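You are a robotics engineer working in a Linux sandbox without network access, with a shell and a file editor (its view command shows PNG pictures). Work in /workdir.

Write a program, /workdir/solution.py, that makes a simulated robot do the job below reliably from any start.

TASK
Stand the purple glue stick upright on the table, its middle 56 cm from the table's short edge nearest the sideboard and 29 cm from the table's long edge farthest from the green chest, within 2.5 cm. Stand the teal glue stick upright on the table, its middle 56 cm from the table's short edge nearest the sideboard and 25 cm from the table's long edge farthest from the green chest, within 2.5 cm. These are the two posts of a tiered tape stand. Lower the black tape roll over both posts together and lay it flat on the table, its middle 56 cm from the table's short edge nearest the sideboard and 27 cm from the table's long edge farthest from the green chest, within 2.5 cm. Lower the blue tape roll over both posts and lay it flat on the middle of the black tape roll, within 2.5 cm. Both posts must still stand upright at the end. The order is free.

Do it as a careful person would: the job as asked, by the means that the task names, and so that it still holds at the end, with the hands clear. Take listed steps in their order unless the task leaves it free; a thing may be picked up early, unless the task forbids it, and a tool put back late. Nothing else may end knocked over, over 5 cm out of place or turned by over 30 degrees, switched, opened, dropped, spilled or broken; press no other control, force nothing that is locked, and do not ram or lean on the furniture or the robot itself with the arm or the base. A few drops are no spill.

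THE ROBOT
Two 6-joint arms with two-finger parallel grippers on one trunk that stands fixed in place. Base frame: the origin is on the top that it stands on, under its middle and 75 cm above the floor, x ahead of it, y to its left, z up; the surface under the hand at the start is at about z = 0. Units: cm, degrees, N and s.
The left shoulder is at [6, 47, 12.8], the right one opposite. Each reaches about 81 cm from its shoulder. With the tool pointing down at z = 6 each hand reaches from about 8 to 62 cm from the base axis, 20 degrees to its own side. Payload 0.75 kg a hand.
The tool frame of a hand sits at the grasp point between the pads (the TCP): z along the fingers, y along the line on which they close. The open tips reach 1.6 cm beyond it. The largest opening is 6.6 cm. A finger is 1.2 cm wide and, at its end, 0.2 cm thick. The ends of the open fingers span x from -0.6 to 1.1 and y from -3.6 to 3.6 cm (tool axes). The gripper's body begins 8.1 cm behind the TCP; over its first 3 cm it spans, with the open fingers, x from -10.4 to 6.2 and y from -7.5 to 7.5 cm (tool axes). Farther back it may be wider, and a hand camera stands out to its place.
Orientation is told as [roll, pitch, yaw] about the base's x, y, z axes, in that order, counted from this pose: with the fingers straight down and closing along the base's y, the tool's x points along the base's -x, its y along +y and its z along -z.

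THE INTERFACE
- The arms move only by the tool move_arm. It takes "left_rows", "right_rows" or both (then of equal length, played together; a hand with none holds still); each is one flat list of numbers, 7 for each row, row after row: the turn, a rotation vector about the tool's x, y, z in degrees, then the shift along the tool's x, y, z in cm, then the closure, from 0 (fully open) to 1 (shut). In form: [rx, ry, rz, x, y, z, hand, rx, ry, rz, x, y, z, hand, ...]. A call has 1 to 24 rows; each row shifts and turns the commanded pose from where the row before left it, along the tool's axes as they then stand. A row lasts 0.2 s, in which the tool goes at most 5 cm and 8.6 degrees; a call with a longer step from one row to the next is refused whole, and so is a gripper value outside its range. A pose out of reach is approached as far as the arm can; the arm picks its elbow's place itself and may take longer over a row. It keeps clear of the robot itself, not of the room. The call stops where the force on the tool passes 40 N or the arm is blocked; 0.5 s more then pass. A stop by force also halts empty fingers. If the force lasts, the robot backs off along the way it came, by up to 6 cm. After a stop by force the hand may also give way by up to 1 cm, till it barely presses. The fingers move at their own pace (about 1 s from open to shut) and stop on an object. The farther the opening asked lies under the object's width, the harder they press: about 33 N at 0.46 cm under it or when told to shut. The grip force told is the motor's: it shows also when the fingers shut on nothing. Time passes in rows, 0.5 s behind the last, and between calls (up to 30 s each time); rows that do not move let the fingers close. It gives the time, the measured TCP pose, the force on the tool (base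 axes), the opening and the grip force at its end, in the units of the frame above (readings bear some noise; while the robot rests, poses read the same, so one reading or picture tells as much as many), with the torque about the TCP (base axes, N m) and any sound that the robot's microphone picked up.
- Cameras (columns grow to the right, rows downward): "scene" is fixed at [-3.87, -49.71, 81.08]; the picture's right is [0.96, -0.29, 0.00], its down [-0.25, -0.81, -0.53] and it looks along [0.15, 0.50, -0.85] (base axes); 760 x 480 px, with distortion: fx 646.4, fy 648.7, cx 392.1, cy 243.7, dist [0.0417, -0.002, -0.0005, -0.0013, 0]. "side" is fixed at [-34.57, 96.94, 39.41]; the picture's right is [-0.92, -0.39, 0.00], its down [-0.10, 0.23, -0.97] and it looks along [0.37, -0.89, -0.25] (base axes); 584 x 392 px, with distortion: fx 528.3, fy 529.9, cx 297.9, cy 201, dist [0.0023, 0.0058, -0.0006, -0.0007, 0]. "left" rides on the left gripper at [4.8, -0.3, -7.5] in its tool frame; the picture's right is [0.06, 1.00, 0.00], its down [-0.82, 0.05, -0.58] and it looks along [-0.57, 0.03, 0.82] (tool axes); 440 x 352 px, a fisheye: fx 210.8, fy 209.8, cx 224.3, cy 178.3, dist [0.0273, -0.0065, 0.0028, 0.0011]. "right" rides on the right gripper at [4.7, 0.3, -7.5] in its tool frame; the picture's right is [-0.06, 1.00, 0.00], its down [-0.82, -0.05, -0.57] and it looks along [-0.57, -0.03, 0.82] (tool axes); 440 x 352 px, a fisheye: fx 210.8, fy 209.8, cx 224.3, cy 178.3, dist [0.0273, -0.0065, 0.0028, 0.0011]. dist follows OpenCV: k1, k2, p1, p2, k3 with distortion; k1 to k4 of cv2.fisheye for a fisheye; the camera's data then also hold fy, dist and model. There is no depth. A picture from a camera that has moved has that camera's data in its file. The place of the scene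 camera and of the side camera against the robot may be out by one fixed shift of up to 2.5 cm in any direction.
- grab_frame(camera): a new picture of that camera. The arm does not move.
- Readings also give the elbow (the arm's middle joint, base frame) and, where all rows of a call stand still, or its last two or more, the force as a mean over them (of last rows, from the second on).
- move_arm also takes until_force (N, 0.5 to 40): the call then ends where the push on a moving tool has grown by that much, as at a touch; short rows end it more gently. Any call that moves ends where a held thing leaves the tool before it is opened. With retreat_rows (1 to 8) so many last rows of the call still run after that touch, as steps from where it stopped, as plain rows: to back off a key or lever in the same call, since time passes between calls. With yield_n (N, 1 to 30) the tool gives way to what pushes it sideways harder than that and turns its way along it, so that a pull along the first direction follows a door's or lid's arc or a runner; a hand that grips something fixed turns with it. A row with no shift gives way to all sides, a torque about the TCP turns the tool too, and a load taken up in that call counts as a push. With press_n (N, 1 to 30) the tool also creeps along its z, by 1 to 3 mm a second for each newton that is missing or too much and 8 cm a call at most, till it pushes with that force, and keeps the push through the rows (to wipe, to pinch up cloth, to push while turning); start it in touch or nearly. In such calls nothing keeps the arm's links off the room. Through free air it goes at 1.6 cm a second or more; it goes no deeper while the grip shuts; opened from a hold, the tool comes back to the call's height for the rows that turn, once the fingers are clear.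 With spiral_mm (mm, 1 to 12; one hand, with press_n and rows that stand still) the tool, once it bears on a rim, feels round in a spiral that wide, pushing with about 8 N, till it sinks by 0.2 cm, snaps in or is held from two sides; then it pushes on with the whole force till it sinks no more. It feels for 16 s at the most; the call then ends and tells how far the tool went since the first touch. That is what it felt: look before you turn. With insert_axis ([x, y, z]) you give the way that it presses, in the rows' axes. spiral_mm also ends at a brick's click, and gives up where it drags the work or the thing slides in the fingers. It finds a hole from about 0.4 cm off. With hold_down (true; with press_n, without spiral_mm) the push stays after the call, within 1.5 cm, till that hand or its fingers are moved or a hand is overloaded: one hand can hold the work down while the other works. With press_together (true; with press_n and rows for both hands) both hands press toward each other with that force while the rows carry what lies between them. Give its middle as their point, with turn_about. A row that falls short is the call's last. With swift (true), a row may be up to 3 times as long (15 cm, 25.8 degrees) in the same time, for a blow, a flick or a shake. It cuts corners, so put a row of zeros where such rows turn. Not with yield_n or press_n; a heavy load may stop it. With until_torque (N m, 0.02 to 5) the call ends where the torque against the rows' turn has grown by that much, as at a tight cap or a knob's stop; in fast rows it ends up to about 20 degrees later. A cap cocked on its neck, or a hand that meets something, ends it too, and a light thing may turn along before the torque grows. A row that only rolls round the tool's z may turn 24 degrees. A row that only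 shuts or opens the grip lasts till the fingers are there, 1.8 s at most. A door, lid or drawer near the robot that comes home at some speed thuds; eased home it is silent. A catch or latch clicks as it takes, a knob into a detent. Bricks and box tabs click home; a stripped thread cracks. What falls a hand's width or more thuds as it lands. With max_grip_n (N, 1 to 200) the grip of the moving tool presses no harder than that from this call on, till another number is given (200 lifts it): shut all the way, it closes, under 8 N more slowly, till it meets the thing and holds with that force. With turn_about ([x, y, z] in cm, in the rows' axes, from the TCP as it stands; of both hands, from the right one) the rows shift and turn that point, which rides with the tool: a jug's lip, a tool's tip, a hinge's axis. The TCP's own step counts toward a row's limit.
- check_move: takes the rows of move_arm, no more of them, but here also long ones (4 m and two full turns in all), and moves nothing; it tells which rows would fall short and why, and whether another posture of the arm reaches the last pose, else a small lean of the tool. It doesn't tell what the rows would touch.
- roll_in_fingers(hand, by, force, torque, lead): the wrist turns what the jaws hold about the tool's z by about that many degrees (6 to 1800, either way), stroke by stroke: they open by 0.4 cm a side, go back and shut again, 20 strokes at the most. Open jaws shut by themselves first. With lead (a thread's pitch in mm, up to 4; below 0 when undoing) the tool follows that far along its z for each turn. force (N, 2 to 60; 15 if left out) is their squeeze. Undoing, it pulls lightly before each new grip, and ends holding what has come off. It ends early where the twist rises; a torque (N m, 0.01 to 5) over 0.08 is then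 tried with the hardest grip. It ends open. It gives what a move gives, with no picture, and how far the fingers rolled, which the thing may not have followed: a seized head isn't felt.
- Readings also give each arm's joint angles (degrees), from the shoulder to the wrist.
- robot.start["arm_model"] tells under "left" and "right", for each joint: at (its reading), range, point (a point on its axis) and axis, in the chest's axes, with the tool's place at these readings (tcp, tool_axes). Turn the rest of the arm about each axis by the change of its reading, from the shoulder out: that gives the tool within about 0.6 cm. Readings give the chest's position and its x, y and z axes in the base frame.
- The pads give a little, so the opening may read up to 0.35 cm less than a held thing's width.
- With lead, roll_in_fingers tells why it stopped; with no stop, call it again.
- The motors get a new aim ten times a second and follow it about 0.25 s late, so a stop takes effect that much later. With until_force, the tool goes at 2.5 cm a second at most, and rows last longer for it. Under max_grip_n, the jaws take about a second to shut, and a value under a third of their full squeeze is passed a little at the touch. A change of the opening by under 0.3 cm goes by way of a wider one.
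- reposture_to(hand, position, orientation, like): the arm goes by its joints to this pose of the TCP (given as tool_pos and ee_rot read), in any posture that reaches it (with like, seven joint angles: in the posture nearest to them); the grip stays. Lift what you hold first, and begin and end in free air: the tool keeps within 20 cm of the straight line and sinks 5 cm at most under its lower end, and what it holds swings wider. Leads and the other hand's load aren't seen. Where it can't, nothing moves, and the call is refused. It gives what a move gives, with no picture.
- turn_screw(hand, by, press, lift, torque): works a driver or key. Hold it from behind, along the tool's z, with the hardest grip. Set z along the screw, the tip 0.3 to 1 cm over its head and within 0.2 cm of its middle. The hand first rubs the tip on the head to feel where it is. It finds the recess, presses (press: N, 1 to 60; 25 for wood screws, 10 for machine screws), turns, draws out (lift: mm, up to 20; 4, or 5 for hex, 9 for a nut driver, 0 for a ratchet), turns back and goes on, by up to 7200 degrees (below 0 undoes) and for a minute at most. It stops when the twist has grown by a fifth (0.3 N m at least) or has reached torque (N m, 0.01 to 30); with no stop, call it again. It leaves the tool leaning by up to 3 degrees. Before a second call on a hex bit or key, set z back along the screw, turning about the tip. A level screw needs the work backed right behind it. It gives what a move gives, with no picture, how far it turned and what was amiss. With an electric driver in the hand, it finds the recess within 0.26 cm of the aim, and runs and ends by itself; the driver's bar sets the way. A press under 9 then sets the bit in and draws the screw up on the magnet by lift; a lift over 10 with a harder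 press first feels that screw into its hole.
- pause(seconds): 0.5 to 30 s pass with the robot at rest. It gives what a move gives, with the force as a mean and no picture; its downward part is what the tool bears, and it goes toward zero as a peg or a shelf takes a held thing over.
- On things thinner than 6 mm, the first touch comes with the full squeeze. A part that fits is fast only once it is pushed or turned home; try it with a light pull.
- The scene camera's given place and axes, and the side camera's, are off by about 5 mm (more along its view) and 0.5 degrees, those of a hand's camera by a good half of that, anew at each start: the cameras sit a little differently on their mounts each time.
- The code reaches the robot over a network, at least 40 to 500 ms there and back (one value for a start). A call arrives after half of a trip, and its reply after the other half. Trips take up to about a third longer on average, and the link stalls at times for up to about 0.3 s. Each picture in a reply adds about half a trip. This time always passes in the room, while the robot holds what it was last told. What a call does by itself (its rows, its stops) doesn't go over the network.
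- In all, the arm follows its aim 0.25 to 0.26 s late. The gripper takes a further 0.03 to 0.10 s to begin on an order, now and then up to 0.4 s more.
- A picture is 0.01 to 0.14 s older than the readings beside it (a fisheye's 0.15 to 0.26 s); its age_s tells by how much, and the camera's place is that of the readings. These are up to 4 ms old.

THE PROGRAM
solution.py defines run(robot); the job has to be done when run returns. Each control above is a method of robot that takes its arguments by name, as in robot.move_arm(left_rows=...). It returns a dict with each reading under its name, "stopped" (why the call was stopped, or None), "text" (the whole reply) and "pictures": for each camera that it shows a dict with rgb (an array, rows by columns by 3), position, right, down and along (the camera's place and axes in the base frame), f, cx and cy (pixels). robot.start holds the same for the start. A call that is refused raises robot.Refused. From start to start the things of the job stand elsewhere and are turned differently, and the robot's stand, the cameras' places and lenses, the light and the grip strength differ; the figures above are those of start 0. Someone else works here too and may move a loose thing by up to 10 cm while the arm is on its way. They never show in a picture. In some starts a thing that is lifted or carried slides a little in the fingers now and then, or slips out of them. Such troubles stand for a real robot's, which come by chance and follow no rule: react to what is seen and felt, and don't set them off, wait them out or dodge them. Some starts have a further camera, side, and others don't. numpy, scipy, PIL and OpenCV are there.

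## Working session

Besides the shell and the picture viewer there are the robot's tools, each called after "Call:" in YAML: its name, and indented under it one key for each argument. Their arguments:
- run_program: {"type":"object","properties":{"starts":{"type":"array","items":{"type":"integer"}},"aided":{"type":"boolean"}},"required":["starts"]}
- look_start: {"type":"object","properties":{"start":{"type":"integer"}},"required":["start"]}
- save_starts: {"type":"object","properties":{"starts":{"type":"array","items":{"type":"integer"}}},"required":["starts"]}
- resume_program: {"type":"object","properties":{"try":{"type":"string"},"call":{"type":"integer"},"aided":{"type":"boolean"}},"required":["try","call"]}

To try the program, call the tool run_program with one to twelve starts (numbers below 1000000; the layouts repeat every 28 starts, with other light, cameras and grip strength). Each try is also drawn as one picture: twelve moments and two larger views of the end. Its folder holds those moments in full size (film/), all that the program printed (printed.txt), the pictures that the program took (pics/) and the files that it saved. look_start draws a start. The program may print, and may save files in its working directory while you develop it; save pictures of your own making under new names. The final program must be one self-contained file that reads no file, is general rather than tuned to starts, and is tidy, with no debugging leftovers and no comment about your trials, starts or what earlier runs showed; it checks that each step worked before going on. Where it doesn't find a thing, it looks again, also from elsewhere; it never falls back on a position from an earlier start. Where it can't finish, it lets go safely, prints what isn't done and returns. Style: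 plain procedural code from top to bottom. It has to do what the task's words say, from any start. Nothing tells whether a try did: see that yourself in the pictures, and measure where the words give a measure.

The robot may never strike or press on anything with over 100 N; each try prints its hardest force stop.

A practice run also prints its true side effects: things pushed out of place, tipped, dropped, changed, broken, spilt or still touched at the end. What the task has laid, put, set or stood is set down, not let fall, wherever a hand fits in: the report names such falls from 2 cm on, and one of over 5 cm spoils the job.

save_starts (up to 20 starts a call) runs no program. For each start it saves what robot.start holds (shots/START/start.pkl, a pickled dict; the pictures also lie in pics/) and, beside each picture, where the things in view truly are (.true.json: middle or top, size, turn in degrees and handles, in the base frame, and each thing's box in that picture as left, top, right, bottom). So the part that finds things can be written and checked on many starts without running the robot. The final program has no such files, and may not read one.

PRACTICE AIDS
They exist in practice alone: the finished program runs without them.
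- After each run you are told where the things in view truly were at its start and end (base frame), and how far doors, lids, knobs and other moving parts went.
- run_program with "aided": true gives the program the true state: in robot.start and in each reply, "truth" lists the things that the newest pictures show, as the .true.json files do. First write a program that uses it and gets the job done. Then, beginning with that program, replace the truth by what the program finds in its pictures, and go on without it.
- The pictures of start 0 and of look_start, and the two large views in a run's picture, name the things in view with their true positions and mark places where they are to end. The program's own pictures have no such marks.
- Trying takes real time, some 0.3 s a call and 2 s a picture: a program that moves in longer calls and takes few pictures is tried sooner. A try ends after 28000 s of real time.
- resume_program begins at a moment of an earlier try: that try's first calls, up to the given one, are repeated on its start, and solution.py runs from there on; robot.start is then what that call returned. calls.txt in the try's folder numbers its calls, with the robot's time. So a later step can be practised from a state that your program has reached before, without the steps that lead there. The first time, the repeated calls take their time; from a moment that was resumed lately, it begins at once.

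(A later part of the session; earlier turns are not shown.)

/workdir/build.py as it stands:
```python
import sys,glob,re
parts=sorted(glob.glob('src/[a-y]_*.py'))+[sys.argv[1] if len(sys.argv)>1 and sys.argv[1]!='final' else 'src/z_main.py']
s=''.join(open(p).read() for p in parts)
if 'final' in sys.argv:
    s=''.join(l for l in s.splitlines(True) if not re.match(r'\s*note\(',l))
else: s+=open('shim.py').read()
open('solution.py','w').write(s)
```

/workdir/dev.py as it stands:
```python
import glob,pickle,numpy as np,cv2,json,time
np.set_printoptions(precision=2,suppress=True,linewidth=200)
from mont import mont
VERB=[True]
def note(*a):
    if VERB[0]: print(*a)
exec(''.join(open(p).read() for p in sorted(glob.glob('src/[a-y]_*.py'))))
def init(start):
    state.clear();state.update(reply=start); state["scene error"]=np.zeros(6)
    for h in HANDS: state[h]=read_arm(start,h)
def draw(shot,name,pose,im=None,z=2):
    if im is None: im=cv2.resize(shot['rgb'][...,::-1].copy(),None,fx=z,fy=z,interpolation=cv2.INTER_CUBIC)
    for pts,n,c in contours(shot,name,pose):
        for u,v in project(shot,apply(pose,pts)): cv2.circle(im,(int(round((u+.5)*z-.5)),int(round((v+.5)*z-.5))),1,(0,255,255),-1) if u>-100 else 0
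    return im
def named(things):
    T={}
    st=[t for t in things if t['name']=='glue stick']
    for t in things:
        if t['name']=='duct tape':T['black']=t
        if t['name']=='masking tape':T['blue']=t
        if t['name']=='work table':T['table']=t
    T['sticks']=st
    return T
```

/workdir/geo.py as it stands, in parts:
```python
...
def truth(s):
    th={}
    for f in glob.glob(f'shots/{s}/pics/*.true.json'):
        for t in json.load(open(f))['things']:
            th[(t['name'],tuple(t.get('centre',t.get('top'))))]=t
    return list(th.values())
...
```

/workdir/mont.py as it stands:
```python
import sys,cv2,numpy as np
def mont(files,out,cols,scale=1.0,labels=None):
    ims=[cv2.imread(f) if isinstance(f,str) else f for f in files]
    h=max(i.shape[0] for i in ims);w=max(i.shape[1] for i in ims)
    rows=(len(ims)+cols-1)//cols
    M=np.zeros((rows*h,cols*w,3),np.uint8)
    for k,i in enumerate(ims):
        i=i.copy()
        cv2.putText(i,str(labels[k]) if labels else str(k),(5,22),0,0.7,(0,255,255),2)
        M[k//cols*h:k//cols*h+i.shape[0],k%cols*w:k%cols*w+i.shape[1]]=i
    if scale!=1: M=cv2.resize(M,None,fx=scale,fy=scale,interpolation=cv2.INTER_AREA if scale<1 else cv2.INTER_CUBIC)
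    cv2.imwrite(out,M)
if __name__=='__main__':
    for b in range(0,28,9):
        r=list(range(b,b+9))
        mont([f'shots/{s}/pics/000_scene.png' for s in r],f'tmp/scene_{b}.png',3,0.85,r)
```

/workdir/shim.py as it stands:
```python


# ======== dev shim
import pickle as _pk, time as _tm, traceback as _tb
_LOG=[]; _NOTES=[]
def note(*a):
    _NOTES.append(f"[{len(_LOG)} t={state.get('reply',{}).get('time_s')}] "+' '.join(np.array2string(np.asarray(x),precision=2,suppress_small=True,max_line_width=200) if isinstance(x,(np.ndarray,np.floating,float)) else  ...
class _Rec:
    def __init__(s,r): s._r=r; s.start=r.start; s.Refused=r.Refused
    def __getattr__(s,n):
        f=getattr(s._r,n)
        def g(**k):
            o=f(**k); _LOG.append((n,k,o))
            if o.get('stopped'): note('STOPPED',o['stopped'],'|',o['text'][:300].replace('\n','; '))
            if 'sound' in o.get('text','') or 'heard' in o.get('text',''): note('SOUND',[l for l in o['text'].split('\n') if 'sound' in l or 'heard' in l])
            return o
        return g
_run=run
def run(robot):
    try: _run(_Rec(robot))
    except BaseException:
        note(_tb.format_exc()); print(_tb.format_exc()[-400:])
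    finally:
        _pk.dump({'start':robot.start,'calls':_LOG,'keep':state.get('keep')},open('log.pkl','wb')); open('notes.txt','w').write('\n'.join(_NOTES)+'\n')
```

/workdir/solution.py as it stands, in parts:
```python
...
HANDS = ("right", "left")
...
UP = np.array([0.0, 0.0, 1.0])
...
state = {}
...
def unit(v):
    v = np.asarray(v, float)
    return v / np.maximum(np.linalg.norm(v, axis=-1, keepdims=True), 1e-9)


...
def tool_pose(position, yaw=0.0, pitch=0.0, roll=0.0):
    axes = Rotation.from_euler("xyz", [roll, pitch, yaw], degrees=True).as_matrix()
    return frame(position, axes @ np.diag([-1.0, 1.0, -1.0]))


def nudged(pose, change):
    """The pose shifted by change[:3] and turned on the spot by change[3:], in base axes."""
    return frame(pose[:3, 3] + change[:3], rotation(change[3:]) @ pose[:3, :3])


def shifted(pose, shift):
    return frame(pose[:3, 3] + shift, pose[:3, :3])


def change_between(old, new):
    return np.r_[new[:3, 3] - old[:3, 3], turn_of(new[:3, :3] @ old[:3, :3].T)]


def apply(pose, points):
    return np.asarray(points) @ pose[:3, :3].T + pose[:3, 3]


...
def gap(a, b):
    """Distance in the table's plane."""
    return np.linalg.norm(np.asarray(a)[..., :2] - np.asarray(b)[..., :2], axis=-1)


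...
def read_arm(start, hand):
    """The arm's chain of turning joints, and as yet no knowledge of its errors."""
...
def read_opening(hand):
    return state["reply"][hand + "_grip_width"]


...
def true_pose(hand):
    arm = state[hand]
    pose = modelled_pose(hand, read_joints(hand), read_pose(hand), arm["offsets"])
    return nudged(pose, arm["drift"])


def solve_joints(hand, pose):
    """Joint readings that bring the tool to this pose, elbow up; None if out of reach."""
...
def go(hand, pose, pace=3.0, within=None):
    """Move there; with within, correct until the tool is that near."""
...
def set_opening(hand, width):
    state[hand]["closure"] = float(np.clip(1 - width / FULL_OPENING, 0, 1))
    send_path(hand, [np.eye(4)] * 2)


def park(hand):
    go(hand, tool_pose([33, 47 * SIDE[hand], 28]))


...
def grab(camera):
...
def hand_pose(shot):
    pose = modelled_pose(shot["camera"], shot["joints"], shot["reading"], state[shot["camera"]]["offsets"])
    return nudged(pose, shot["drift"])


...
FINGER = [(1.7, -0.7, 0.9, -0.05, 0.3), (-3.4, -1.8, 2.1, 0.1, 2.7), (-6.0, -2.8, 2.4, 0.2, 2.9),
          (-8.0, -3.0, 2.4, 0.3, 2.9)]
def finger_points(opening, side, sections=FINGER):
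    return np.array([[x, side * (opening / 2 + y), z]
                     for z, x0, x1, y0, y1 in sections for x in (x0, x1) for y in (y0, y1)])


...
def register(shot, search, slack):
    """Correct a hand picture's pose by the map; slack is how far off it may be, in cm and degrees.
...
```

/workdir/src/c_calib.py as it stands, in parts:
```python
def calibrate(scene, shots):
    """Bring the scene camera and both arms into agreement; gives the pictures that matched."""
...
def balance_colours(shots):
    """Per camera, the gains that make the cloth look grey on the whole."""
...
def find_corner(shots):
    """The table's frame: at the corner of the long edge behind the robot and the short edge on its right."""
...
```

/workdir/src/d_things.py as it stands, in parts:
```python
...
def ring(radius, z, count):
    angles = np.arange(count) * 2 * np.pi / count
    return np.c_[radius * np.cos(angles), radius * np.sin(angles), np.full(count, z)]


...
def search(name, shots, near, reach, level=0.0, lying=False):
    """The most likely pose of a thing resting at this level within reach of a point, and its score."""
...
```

View /workdir/start0/pics/000_scene.png

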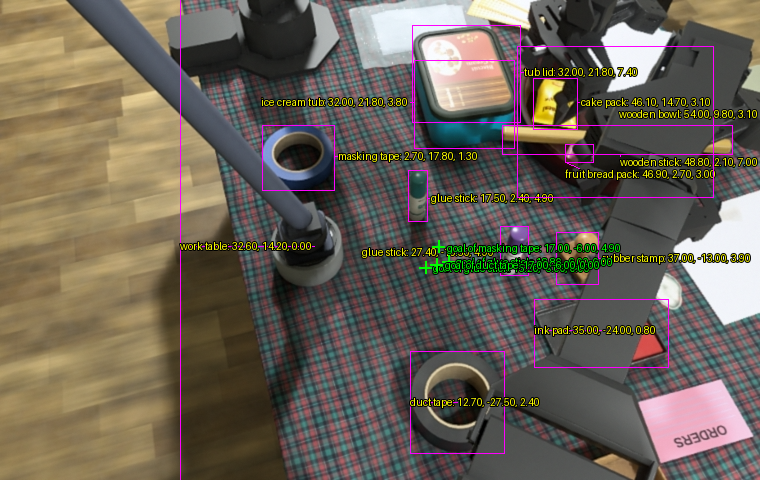

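```bash
cd /workdir && python3 - <<'E'
import geo,numpy as np
from dev import named
for s in range(28):
    T=named(geo.truth(s))
    y=T['table']['top'][1] if 'table' in T else None
    print(s,'goal y',None if y is None else round(y-20.2,1),'sticks',[tuple(np.round(t['centre'][:2],0)) for t in T['sticks']],'black',np.round(T['black']['centre'][:2],0) if 'black' in T else None,'blue',np.round(T['blue']['centre'][:2],0) if 'blue' in T else None)
print(geo.truth(0))
E
ls runs/006_start1 runs/006_start1/pics | head -50; nproc; free -g
```

```text
0 goal y -6.0 sticks [(np.float64(27.0), np.float64(-10.0)), (np.float64(18.0), np.float64(2.0))] black [ 13. -28.] blue [ 3. 18.]
1 goal y -6.0 sticks [(np.float64(30.0), np.float64(-14.0)), (np.float64(21.0), np.float64(4.0))] black [ 13. -17.] blue [11. 11.]
2 goal y -6.0 sticks [(np.float64(22.0), np.float64(-14.0)), (np.float64(28.0), np.float64(-10.0))] black [ 14. -28.] blue [ 9. 15.]
3 goal y -6.0 sticks [(np.float64(10.0), np.float64(-18.0)), (np.float64(28.0), np.float64(0.0))] black [ 15. -30.] blue [15. 11.]
4 goal y -11.0 sticks [(np.float64(22.0), np.float64(-19.0)), (np.float64(29.0), np.float64(-11.0))] black [  4. -29.] blue [ 6. 18.]
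5 goal y -1.0 sticks [(np.float64(22.0), np.float64(-9.0)), (np.float64(28.0), np.float64(2.0))] black [  6. -16.] blue [ 7. 15.]
6 goal y -6.0 sticks [(np.float64(20.0), np.float64(-19.0)), (np.float64(26.0), np.float64(-8.0))] black [  4. -27.] blue [ 5. 13.]
7 goal y -6.0 sticks [(np.float64(31.0), np.float64(-13.0)), (np.float64(26.0), np.float64(-4.0))] black [ 14. -20.] blue [ 4. 16.]
8 goal y -1.0 sticks [(np.float64(28.0), np.float64(-6.0)), (np.float64(14.0), np.float64(9.0))] black [  2. -20.] blue [14. 28.]
9 goal y -11.0 sticks [(np.float64(32.0), np.float64(-15.0)), (np.float64(24.0), np.float64(-9.0))] black [  6. -27.] blue [ 7. 14.]
10 goal y -6.0 sticks [(np.float64(31.0), np.float64(-10.0)), (np.float64(23.0), np.float64(-6.0))] black [  4. -23.] blue [12. 16.]
11 goal y -6.0 sticks [(np.float64(28.0), np.float64(-11.0)), (np.float64(14.0), np.float64(6.0))] black [ 14. -30.] blue [ 3. 21.]
12 goal y -6.0 sticks [(np.float64(29.0), np.float64(-13.0)), (np.float64(23.0), np.float64(-5.0))] black [  4. -22.] blue [ 9. 15.]
13 goal y -6.0 sticks [(np.float64(25.0), np.float64(-15.0)), (np.float64(24.0), np.float64(-2.0))] black [ 12. -18.] blue [ 9. 17.]
14 goal y -11.0 sticks [(np.float64(19.0), np.float64(-19.0)), (np.float64(13.0), np.float64(-0.0))] black [ 20. -34.] blue [ 2. 14.]
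15 goal y -6.0 sticks [(np.float64(28.0), np.float64(-8.0)), (np.float64(22.0), np.float64(4.0))] black [ 13. -22.] blue [14. 20.]
16 goal y -1.0 sticks [(np.float64(16.0), np.float64(-11.0)), (np.float64(21.0), np.float64(15.0))] black [  5. -19.] blue [ 4. 18.]
17 goal y -6.0 sticks [(np.float64(31.0), np.float64(-14.0)), (np.float64(29.0), np.float64(-5.0))] black [ 13. -23.] blue [ 3. 22.]
18 goal y -1.0 sticks [(np.float64(24.0), np.float64(-7.0)), (np.float64(13.0), np.float64(7.0))] black [  3. -21.] blue [12. 19.]
19 goal y -6.0 sticks [(np.float64(23.0), np.float64(-11.0)), (np.float64(22.0), np.float64(4.0))] black [ 10. -19.] blue [ 7. 25.]
20 goal y -1.0 sticks [(np.float64(24.0), np.float64(-18.0)), (np.float64(18.0), np.float64(9.0))] black [ 13. -19.] blue [10. 26.]
21 goal y -6.0 sticks [(np.float64(28.0), np.float64(-7.0)), (np.float64(22.0), np.float64(2.0))] black [  5. -23.] blue [ 4. 15.]
22 goal y -6.0 sticks [(np.float64(18.0), np.float64(-19.0)), (np.float64(30.0), np.float64(-0.0))] black [ 12. -31.] blue [10. 14.]
23 goal y -1.0 sticks [(np.float64(20.0), np.float64(-11.0)), (np.float64(29.0), np.float64(7.0))] black [  4. -22.] blue [ 3. 20.]
24 goal y -6.0 sticks [(np.float64(25.0), np.float64(-21.0)), (np.float64(25.0), np.float64(6.0))] black [ 12. -18.] blue [ 6. 23.]
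25 goal y -1.0 sticks [(np.float64(14.0), np.float64(-14.0)), (np.float64(28.0), np.float64(1.0))] black [ 19. -26.] blue [14. 26.]
26 goal y -11.0 sticks [(np.float64(17.0), np.float64(-34.0)), (np.float64(17.0), np.float64(-2.0))] black [ 15. -25.] blue [11. 25.]
27 goal y -6.0 sticks [(np.float64(31.0), np.float64(-9.0)), (np.float64(21.0), np.float64(5.0))] black [ 13. -27.] blue [ 5. 18.]
[{'name': 'glue stick', 'centre': [27.4, -10.5, 4.9], 'size': [2.5, 2.4, 9.7], 'yaw': -53.0, 'tilt': 0, 'foot_top_z': [0.0, 9.7], 'box': [73, 1, 149, 54]}, {'name': 'work table', 'top': [32.6, 14.2, 0.0], 'size': [148.3, 81.2], 'yaw': 90.0, 'box': [-19, -16, 467, 235]}, {'name': 'glue stick', 'centre': [17.5, 2.4, 4.9], 'size': [2.5, 2.4, 9.7], 'yaw': 29.0, 'tilt': 0, 'foot_top_z': [0.0, 9.7], 'box': [231, -68, 268, -31]}, {'name': 'duct tape', 'centre': [12.7, -27.5, 2.4], 'size': [11.5, 11.5, 4.8], 'yaw': -147.0, 'tilt': 0, 'foot_top_z': [0.0, 4.8], 'box': [17, -33, 64, 8]}, {'name': 'masking tape', 'centre': [2.7, 17.8, 1.3], 'size': [11.2, 11.2, 2.5], 'yaw': -69.0, 'tilt': 0, 'foot_top_z': [0.0, 2.5]}, {'name': 'wooden stick', 'centre': [48.8, 2.1, 7.0], 'size': [34.0, 1.9, 1.7], 'yaw': 158.0, 'tilt': 0, 'foot_top_z': [6.1, 7.8], 'box': [175, 85, 300, 269]}, {'name': 'fruit bread pack', 'centre': [46.9, 2.7, 3.0], 'size': [5.0, 8.0, 3.9], 'yaw': -135.0, 'tilt': 0, 'foot_top_z': [1.0, 4.9], 'box': [194, 150, 258, 200]}, {'name': 'rubber stamp', 'centre': [37.0, -13.0, 3.9], 'size': [6.2, 3.2, 7.8], 'yaw': 100.0, 'tilt': 0, 'foot_top_z': [0.0, 7.8], 'handles': [[37.0, -13.0, 6.1]], 'box': [83, 87, 142, 129]}, {'name': 'tub lid', 'centre': [32.0, 21.8, 7.4], 'size': [19.4, 14.4, 1.2], 'yaw': 83.0, 'tilt': 0, 'foot_top_z': [6.9, 8.0], 'box': [298, 2, 462, 171]}, {'name': 'cake pack',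 'centre': [46.1, 14.7, 3.1], 'size': [7.0, 10.0, 4.1], 'yaw': 150.0, 'tilt': 0, 'foot_top_z': [1.0, 5.1], 'box': [267, 153, 303, 202]}, {'name': 'ice cream tub', 'centre': [32.0, 21.8, 3.8], 'size': [18.6, 13.6, 7.6], 'yaw': 83.0, 'tilt': 0, 'foot_top_z': [0.0, 7.6], 'box': [290, 15, 369, 132]}, {'name': 'wooden bowl', 'centre': [54.0, 9.8, 3.1], 'size': [32.0, 32.0, 6.1], 'yaw': 90.0, 'tilt': 0, 'foot_top_z': [0.0, 6.1], 'box': [164, 124, 356, 276]}, {'name': 'wafer pack', 'centre': [54.8, 8.0, 2.0], 'size': [4.5, 10.0, 1.9], 'yaw': 155.0, 'tilt': 0, 'foot_top_z': [1.0, 2.9], 'box': [223, 196, 284, 233]}, {'name': 'drink sachet', 'centre': [55.9, 18.6, 4.8], 'size': [6.2, 8.5, 0.8], 'yaw': 89.0, 'tilt': 0, 'foot_top_z': [4.3, 5.2]}, {'name': 'drink sachet', 'centre': [56.0, 18.8, 3.9], 'size': [6.2, 8.5, 0.8], 'yaw': 86.0, 'tilt': 0, 'foot_top_z': [3.5, 4.4]}, {'name': 'ink pad', 'centre': [35.0, -24.0, 0.8], 'size': [11.0, 14.4, 1.6], 'yaw': 90.0, 'tilt': 0, 'foot_top_z': [0.0, 1.6], 'box': [12, 28, 111, 147]}]
runs/006_start1:
calls.txt
film
film.png
log.pkl
notes.txt
pics
printed.txt
solution.py

runs/006_start1/pics:
000_left.json
000_left.png
000_right.json
000_right.png
000_scene.json
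000_scene.png
000_side.json
000_side.png
004_scene.json
004_scene.png
005_side.json
005_side.png
007_right.json
007_right.png
009_right.json
009_right.png
012_right.json
012_right.png
014_right.json
014_right.png
017_right.json
017_right.png
019_right.json
019_right.png
023_left.json
023_left.png
026_left.json
026_left.png
028_left.json
028_left.png
031_left.json
031_left.png
2
               total        used        free      shared  buff/cache   available
Mem:               3           0           3           0           0           3
Swap:              0           0           0
```

```bash
cd /workdir && cat > src/e_plan.py <<'E'


# ---------------------------------------------------------------- where the hand fits

# The robot's pole and arm bases as upright cylinders: x, y, radius, height.
ROBOT_PARTS = [(0, 0, 5, 11), (0, 0, 2, 100), (6, 47, 11, 3), (6, -47, 11, 3), (6, 47, 7, 20), (6, -47, 7, 20)]
BODY = np.array([[x, y, z] for x in np.linspace(-10.4, 6.2, 9) for y in np.linspace(-7.5, 7.5, 9) for z in (-8.1, -11.1)])
WALL_RADIUS = 4.75  # to the middle of a roll's wall


def hand_points(opening):
    sections = [[np.interp(-z, [-row[0] for row in FINGER], column) for column in zip(*FINGER)]
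                for z in np.linspace(1.6, -8, 9)]
    return np.concatenate([BODY, finger_points(opening, -1, sections), finger_points(opening, 1, sections)])


def thing_points(name):
    return np.concatenate([ring(THINGS[name]["radius"], z, 16) for z in np.linspace(0, THINGS[name]["height"], 4)])


def obstacles(but):
    cylinders = list(ROBOT_PARTS)
    for name, pose in state["poses"].items():
        if name != but:
            for x, y, z in apply(pose, np.outer(np.linspace(0, THINGS[name]["height"], 6), UP)):
                cylinders.append((x, y, THINGS[name]["radius"], z + THINGS[name]["radius"] * gap(pose[:3, 2], UP)))
    return np.array(cylinders, float)


def clearance(points, cylinders):
    return np.maximum(gap(points[:, None], cylinders) - cylinders[:, 2], points[:, 2:] - cylinders[:, 3]).min()


def crowding(points, but):
    """0 with room to spare, about 10 at a touch."""
    return 1.1 * max(0.0, 3 - clearance(points, obstacles(but))) ** 2


def stretch(hand, pose):
    """0 well within the arm's reach, about 4 at its limit."""
    distance = np.linalg.norm(pose[:3, 3] - 20 * pose[:3, 2] - state[hand]["points"][1])
    return (max(0.0, distance - 50) / 5) ** 2


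def aligned(pose, own_axis, direction):
    """The pose after the least turn that brings an axis, given in its own frame, to this direction."""
    axis = pose[:3, :3] @ own_axis
    angle = np.degrees(np.arccos(np.clip(axis @ direction, -1, 1)))
    return nudged(pose, np.r_[0, 0, 0, angle * unit(np.cross(axis, direction))])


def grip_pose(name, pose, yaw):
    """A stick is taken by its cap, a roll by its wall on the side of the tool's +y."""
    tool = aligned(tool_pose([0, 0, 0], yaw), -UP, pose[:3, 2])
    top = apply(pose, THINGS[name]["height"] * UP)
    if name in STICKS:
        return shifted(tool, top + 1.8 * tool[:3, 2])
    return shifted(tool, top + WALL_RADIUS * tool[:3, 1] + 0.3 * tool[:3, 2])


def placing_pose(held, spot, like):
    """The tool's pose, turned about as like is, that sets the held thing level on this spot."""
    tool = aligned(like, held[:3, 2], UP)
    return shifted(tool, spot - (tool @ held)[:3, 3])


def reaches(hand, *poses):
    return all(solve_joints(hand, shifted(pose, lift * UP)) is not None for pose in poses for lift in (0, 12))


def plan_grip(name, spot, hands=HANDS):
    """The hand and the yaw for taking a thing to this spot, or None."""
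    pose, options = state["poses"][name], []
    for yaw in range(-165, 166, 15):
        grip = grip_pose(name, pose, yaw)
        place = placing_pose(np.linalg.inv(grip) @ pose, spot, tool_pose([0, 0, 0]))
        cost = crowding(apply(grip, hand_points(5.0)), name) + abs(yaw) / 90
        options += [(cost + stretch(hand, grip) + stretch(hand, place), hand, yaw, grip, place) for hand in hands]
    for cost, hand, yaw, grip, place in sorted(options, key=lambda option: option[0]):
        if cost < 25 and reaches(hand, grip, place):
            note("plan", name, hand, yaw, cost)
            return hand, yaw
    return None
E
cat > src/f_moves.py <<'E'


# ---------------------------------------------------------------- handling

IN_HAND = [0.7, 0.7, 0.7, 8, 8, 1e-3]


def look(hand):
    """A hand picture; its place on the map also corrects what is known of the hand's pose."""
    shot = grab(hand)
    match = register(shot, 6, 2) or register(shot, 14, 5)
    if match:
        state[hand]["drift"] = shot["drift"]
    note("look", hand, len(match[0]) if match else 0, "drift", shot["drift"], "at", true_pose(hand)[:3, 3])
    state.setdefault("keep", []).append(shot)
    return shot


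def travel(hand, pose, height):
    """Up to this height, across, and down to the pose."""
    now = true_pose(hand)
    if now[2, 3] < height - 1:
        go(hand, shifted(now, (height - now[2, 3]) * UP), 2.0)
    go(hand, shifted(pose, max(0, height - pose[2, 3]) * UP))
    go(hand, pose, within=0.4)


def descend(hand, pose, rest=0.0, step=1.5):
    """Go down until rest above the pose, in short steps that each correct the one before."""
    start = true_pose(hand)[2, 3] - pose[2, 3]
    for height in np.linspace(start, rest, max(1, int(np.ceil((start - rest) / step))) + 1)[1:]:
        go(hand, shifted(pose, height * UP), 1.0)
        note("  down", round(height, 2), change_between(shifted(pose, height * UP), true_pose(hand)), state["reply"][hand + "_force"])


def see(hand, name, shot, reach):
    pose, score = search(name, [shot], state["poses"][name][:3, 3], reach)
    pose, quality = fit([shot], name, pose, ON_TABLE)
    note("see", name, pose[:3, 3], score, quality)
    shot.setdefault("fits", []).append((name, pose))
    return pose


def see_held(hand, name, shot, held):
    pose, quality = fit([shot], name, hand_pose(shot) @ held, IN_HAND)
    held = np.linalg.inv(hand_pose(shot)) @ pose
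    note("held", name, held[:3, 3], "axis", held[:3, 2], "world", pose[:3, 3], pose[:3, 2], quality, "opening", read_opening(hand))
    shot.setdefault("fits", []).append((name, pose))
    return held


def pick(hand, name, yaw):
    grip = grip_pose(name, state["poses"][name], yaw)
    set_opening(hand, 5.0)
    travel(hand, shifted(grip, (7 if name in STICKS else 9) * UP), 15)
    state["poses"][name] = see(hand, name, look(hand), 12)
    grip = grip_pose(name, state["poses"][name], yaw)
    descend(hand, grip, 4.0)
    state["poses"][name] = see(hand, name, look(hand), 2)
    grip = grip_pose(name, state["poses"][name], yaw)
    descend(hand, grip)
    go(hand, grip, 1.0, within=0.2)
    shot = look(hand)
    pose = see(hand, name, shot, 2)
    set_opening(hand, 0)
    held = see_held(hand, name, look(hand), np.linalg.inv(hand_pose(shot)) @ pose)
    go(hand, shifted(true_pose(hand), 3 * UP), 1.0)
    return see_held(hand, name, look(hand), held)


def place(hand, name, held, spot, posts):
    like = tool_pose([0, 0, 0])
    pose = placing_pose(held, spot, like)
    travel(hand, shifted(pose, 13 * UP), pose[2, 3] + 13)
    for rest in (11, 5, 1.0):
        shot = look(hand)
        held = see_held(hand, name, shot, held)
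        for post in posts:
            see(hand, post, shot, 1.5)
        pose = placing_pose(held, spot, like)
        descend(hand, pose, rest)
    held = see_held(hand, name, look(hand), held)
    pose = placing_pose(held, spot, like)
    descend(hand, pose, -0.4, 0.5)
    held = see_held(hand, name, look(hand), held)
    state["poses"][name] = true_pose(hand) @ held
    set_opening(hand, read_opening(hand) + (1.5 if name in STICKS else 0.8))
    look(hand)
    now = true_pose(hand)
    for lift in (1, 2, 3.5, 5, 7, 10):
        go(hand, shifted(now, lift * UP), 1.0)
        note("  up", lift, change_between(shifted(now, lift * UP), true_pose(hand)))
    state["poses"][name] = see(hand, name, look(hand), 2) if name != "blue" else state["poses"][name]
E
cat > exp2.py <<'E'
VIEWS={"right":[(22,-28,22,0),(22,-10,22,0),(21,0,18,0),(20,-14,19,-70),(10,-20,20,90),(42,-50,22,0)],
       "left":[(20,26,22,0),(10,22,20,-90),(20,8,20,0),(20,8,18,70)]}
def run(robot):
    state.update(robot=robot,reply=robot.start,poses={}); state["scene error"]=np.zeros(6)
    for h in HANDS: state[h]=read_arm(robot.start,h)
    for h in HANDS: park(h)
    K=[grab('scene')]
    for h in HANDS:
        for x,y,z,yaw in VIEWS[h]:
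            go(h,tool_pose([x,y,z],yaw)); K.append(grab(h))
        park(h)
    state['keep']=list(K)
    calibrate(K[0],K[1:]); balance_colours(K)
    C=find_corner(K[1:]); note('corner',C[:3,3])
    for n in THINGS:
        P,sc=search(n,K,[15,-3],42); state['poses'][n],q=fit(K[1:],n,P,ON_TABLE); note(n,state['poses'][n][:3,3],sc,q)
    state['cal']={k:(dict(v) if isinstance(v,dict) else v) for k,v in state.items() if k not in('robot','keep')}
    goal={'purple':[28.1,55.15,0],'teal':[25.1,55.15,0],'black':[26.6,56.1,0],'blue':[26.6,56.1,4.8]}
    last=None
    for n in ('teal','purple','black','blue'):
        spot=apply(C,goal[n]); 
        if n in ROLLS: spot=np.r_[(state['poses']['teal'][:2,3]+state['poses']['purple'][:2,3])/2+[0,1.0],spot[2]]
        note('====',n,spot)
        h,yaw=plan_grip(n,spot)
        if last and last!=h: park(last)
        last=h
        held=pick(h,n,yaw)
        place(h,n,held,spot,{'teal':[],'purple':['teal']}.get(n,STICKS))
    park(last)
E
python3 - <<'E'
s=open('/workdir/shim.py').read()
s=s.replace("'keep':state.get('keep')}","'keep':[{k:v for k,v in s.items() if k!='colours'} for s in state.get('keep',[])],'cal':state.get('cal')}")
s=s.replace("o=f(**k); _LOG.append((n,k,o))","""o=f(**k); _LOG.append((n,k,o))
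            if n=='grab_frame' and o.get('truth'):
                o['pictures'][k['camera']]['truth']=o['truth']
                note('    truth',[(t['name'][:4],t['centre'],t['tilt']) for t in o['truth'] if t['name'] in('glue stick','duct tape','masking tape')])""")
open('/workdir/shim.py','w').write(s)
E
python3 build.py exp2.py && python3 -c "import ast;ast.parse(open('solution.py').read())"
```

```text
(no output)
```

Call:
run_program:
  starts: [0,3]
  aided: true

```text
start 0: the program ran to its end; ended at 236 s after 187 calls; force stops 0; side effects: none; picture: runs/007_start0/film.png
truly, at the start (base frame, cm): glue stick middle [27.4, -10.5, 4.9], turned -53.0 degrees; work table top [32.6, 14.2, 0.0], turned 90.0 degrees; glue stick middle [17.5, 2.4, 4.9], turned 29.0 degrees; duct tape middle [12.7, -27.5, 2.4], turned -147.0 degrees; masking tape middle [2.7, 17.8, 1.3], turned -69.0 degrees; wooden stick middle [48.8, 2.1, 7.0], turned 158.0 degrees; fruit bread pack middle [46.9, 2.7, 3.0], turned -135.0 degrees; rubber stamp middle [37.0, -13.0, 3.9], turned 100.0 degrees; tub lid middle [32.0, 21.8, 7.4], turned 83.0 degrees; cake pack middle [46.1, 14.7, 3.1], turned 150.0 degrees; ice cream tub middle [32.0, 21.8, 3.8], turned 83.0 degrees; wooden bowl middle [54.0, 9.8, 3.1], turned 90.0 degrees; wafer pack middle [54.8, 8.0, 2.0], turned 155.0 degrees; drink sachet middle [55.9, 18.6, 4.8], turned 89.0 degrees; drink sachet middle [56.0, 18.8, 3.9], turned 86.0 degrees; ink pad middle [35.0, -24.0, 0.8], turned 90.0 degrees
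truly, at the end (base frame, cm): glue stick middle [17.7, -5.2, 4.9], turned -51.0 degrees; work table top [32.6, 14.2, 0.0], turned 90.0 degrees; glue stick middle [15.3, -6.4, 4.9], turned 28.0 degrees; duct tape middle [3.4, -25.1, 2.4], turned -150.0 degrees; masking tape middle [2.5, 18.9, 1.3], turned -73.0 degrees; packing box middle [26.0, -49.0, 2.5], turned 92.0 degrees; ice cream tub middle [32.0, 21.8, 3.8], turned 83.0 degrees; tub lid middle [32.0, 21.8, 7.4], turned 83.0 degrees; index card middle [41.0, -38.0, 0.1], turned 178.0 degrees; plain paper slip middle [30.6, 42.0, 0.0], its own corners [[37.5, 35.9, 0.0], [38.4, 46.8, 0.1], [23.7, 48.1, 0.0], [22.7, 37.2, 0.0]], 100% lying open; clear plastic bag middle [31.7, 41.4, 0.8], its own corners [[38.5, 31.3, 0.0], [40.5, 50.2, 0.0], [19.9, 50.8, 0.2], [18.2, 34.5, 0.2]], 100% lying open; plain paper slip middle [31.7, 41.8, 0.1], its own corners [[38.2, 35.3, 0.1], [39.8, 46.2, 0.1], [25.1, 48.3, 0.1], [23.6, 37.4, 0.1]], 100% lying open; plain paper slip middle [32.8, 41.6, 0.1], its own corners [[39.0, 34.8, 0.1], [41.1, 45.6, 0.1], [26.6, 48.4, 0.1], [24.5, 37.6, 0.1]], 100% lying open; ink pad middle [35.0, -24.0, 0.8], turned 90.0 degrees; kitchen scale middle [61.0, -49.0, 0.9], turned 94.0 degrees; water dish middle [23.5, 60.0, 1.6], turned 90.0 degrees
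e 802, in travel
    go(hand, shifted(now, (height - now[2, 3]) * UP), 2.0)
    ~~^^^^^^^^^^^^^^^^^^^^^^^^^^^^^^^^^^^^^^^^^^^^^^^^^^^^
  File "solution.py", line 199, in go
    raise Trouble(f"the {hand} arm was stopped: {state['reply']['stopped']}")
<run_path>.Trouble: the left arm was stopped: stopped in row 1 (left hand): the held thing left the tool; the commanded pose is now the measured one

start 3: the program ran to its end; ended at 272 s after 220 calls; force stops 0; side effects: tape roll is still touched; tape roll doesn't lie flat; picture: runs/007_start3/film.png
truly, at the start (base frame, cm): glue stick middle [10.5, -18.0, 4.9], turned 146.0 degrees; work table top [32.6, 14.2, 0.0], turned 90.0 degrees; glue stick middle [28.5, 0.2, 4.9], turned -171.0 degrees; duct tape middle [15.4, -29.9, 2.4], turned 42.0 degrees; masking tape middle [14.8, 10.7, 1.3], turned 96.0 degrees; rubber stamp middle [37.0, -13.0, 3.9], turned 100.0 degrees; packing box middle [26.0, -49.0, 2.5], turned 92.0 degrees; wooden stick middle [48.8, 2.1, 7.0], turned 158.0 degrees; index card middle [41.0, -38.0, 0.1], turned 178.0 degrees; fruit bread pack middle [46.9, 2.7, 3.0], turned -135.0 degrees; tub lid middle [32.0, 21.8, 7.4], turned 83.0 degrees; ice cream tub middle [32.0, 21.8, 3.8], turned 83.0 degrees; cake pack middle [46.1, 14.7, 3.1], turned 150.0 degrees; ink pad middle [35.0, -24.0, 0.8], turned 90.0 degrees; wooden bowl middle [54.0, 9.8, 3.1], turned 90.0 degrees; wafer pack middle [54.8, 8.0, 2.0], turned 155.0 degrees
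truly, at the end (base frame, cm): glue stick middle [19.5, -7.1, 4.9], turned 154.0 degrees; work table top [32.6, 14.2, 0.0], turned 90.0 degrees; glue stick middle [15.3, -6.6, 4.9], turned -175.0 degrees; duct tape middle [17.7, -5.7, 2.4], turned 43.0 degrees; masking tape middle [32.4, 48.4, 22.9], turned 44.0 degrees; clear plastic bag middle [31.7, 41.4, 0.8], its own corners [[38.5, 31.2, 0.0], [40.5, 50.2, 0.0], [20.0, 50.7, 0.2], [18.3, 34.5, 0.2]], 100% lying open; packing box middle [26.0, -49.0, 2.5], turned 92.0 degrees; plain paper slip middle [31.7, 41.8, 0.1], its own corners [[38.3, 35.3, 0.1], [39.8, 46.2, 0.1], [25.1, 48.3, 0.1], [23.6, 37.4, 0.1]], 100% lying open; plain paper slip middle [32.8, 41.6, 0.1], its own corners [[39.0, 34.8, 0.1], [41.1, 45.6, 0.1], [26.6, 48.4, 0.1], [24.5, 37.6, 0.1]], 100% lying open; plain paper slip middle [30.6, 42.0, 0.0], its own corners [[37.5, 35.9, 0.0], [38.4, 46.8, 0.1], [23.7, 48.1, 0.0], [22.7, 37.2, 0.0]], 100% lying open; water dish middle [23.5, 60.0, 1.6], turned 90.0 degrees; index card middle [41.0, -38.0, 0.1], turned 178.0 degrees; tub lid middle [32.0, 21.8, 7.4], turned 83.0 degrees; pressed-flat bag blank middle [50.5, 41.1, 1.2], its own corners [[60.0, 39.7, 1.7], [47.6, 50.3, 1.0], [40.9, 42.4, 0.5], [53.3, 31.9, 1.1]], 100% lying open; pressed-flat bag blank middle [52.6, 40.8, 1.5], its own corners [[61.8, 37.9, 1.9], [51.3, 50.4, 1.5], [43.5, 43.8, 0.9], [53.9, 31.3, 1.4]], 100% lying open; top blank of the fanned pile middle [54.8, 42.6, 1.9], its own corners [[62.3, 37.5, 2.1], [53.8, 49.8, 1.9], [54.2, 51.8, 2.0], [63.4, 38.3, 2.2]], 52% lying open
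```

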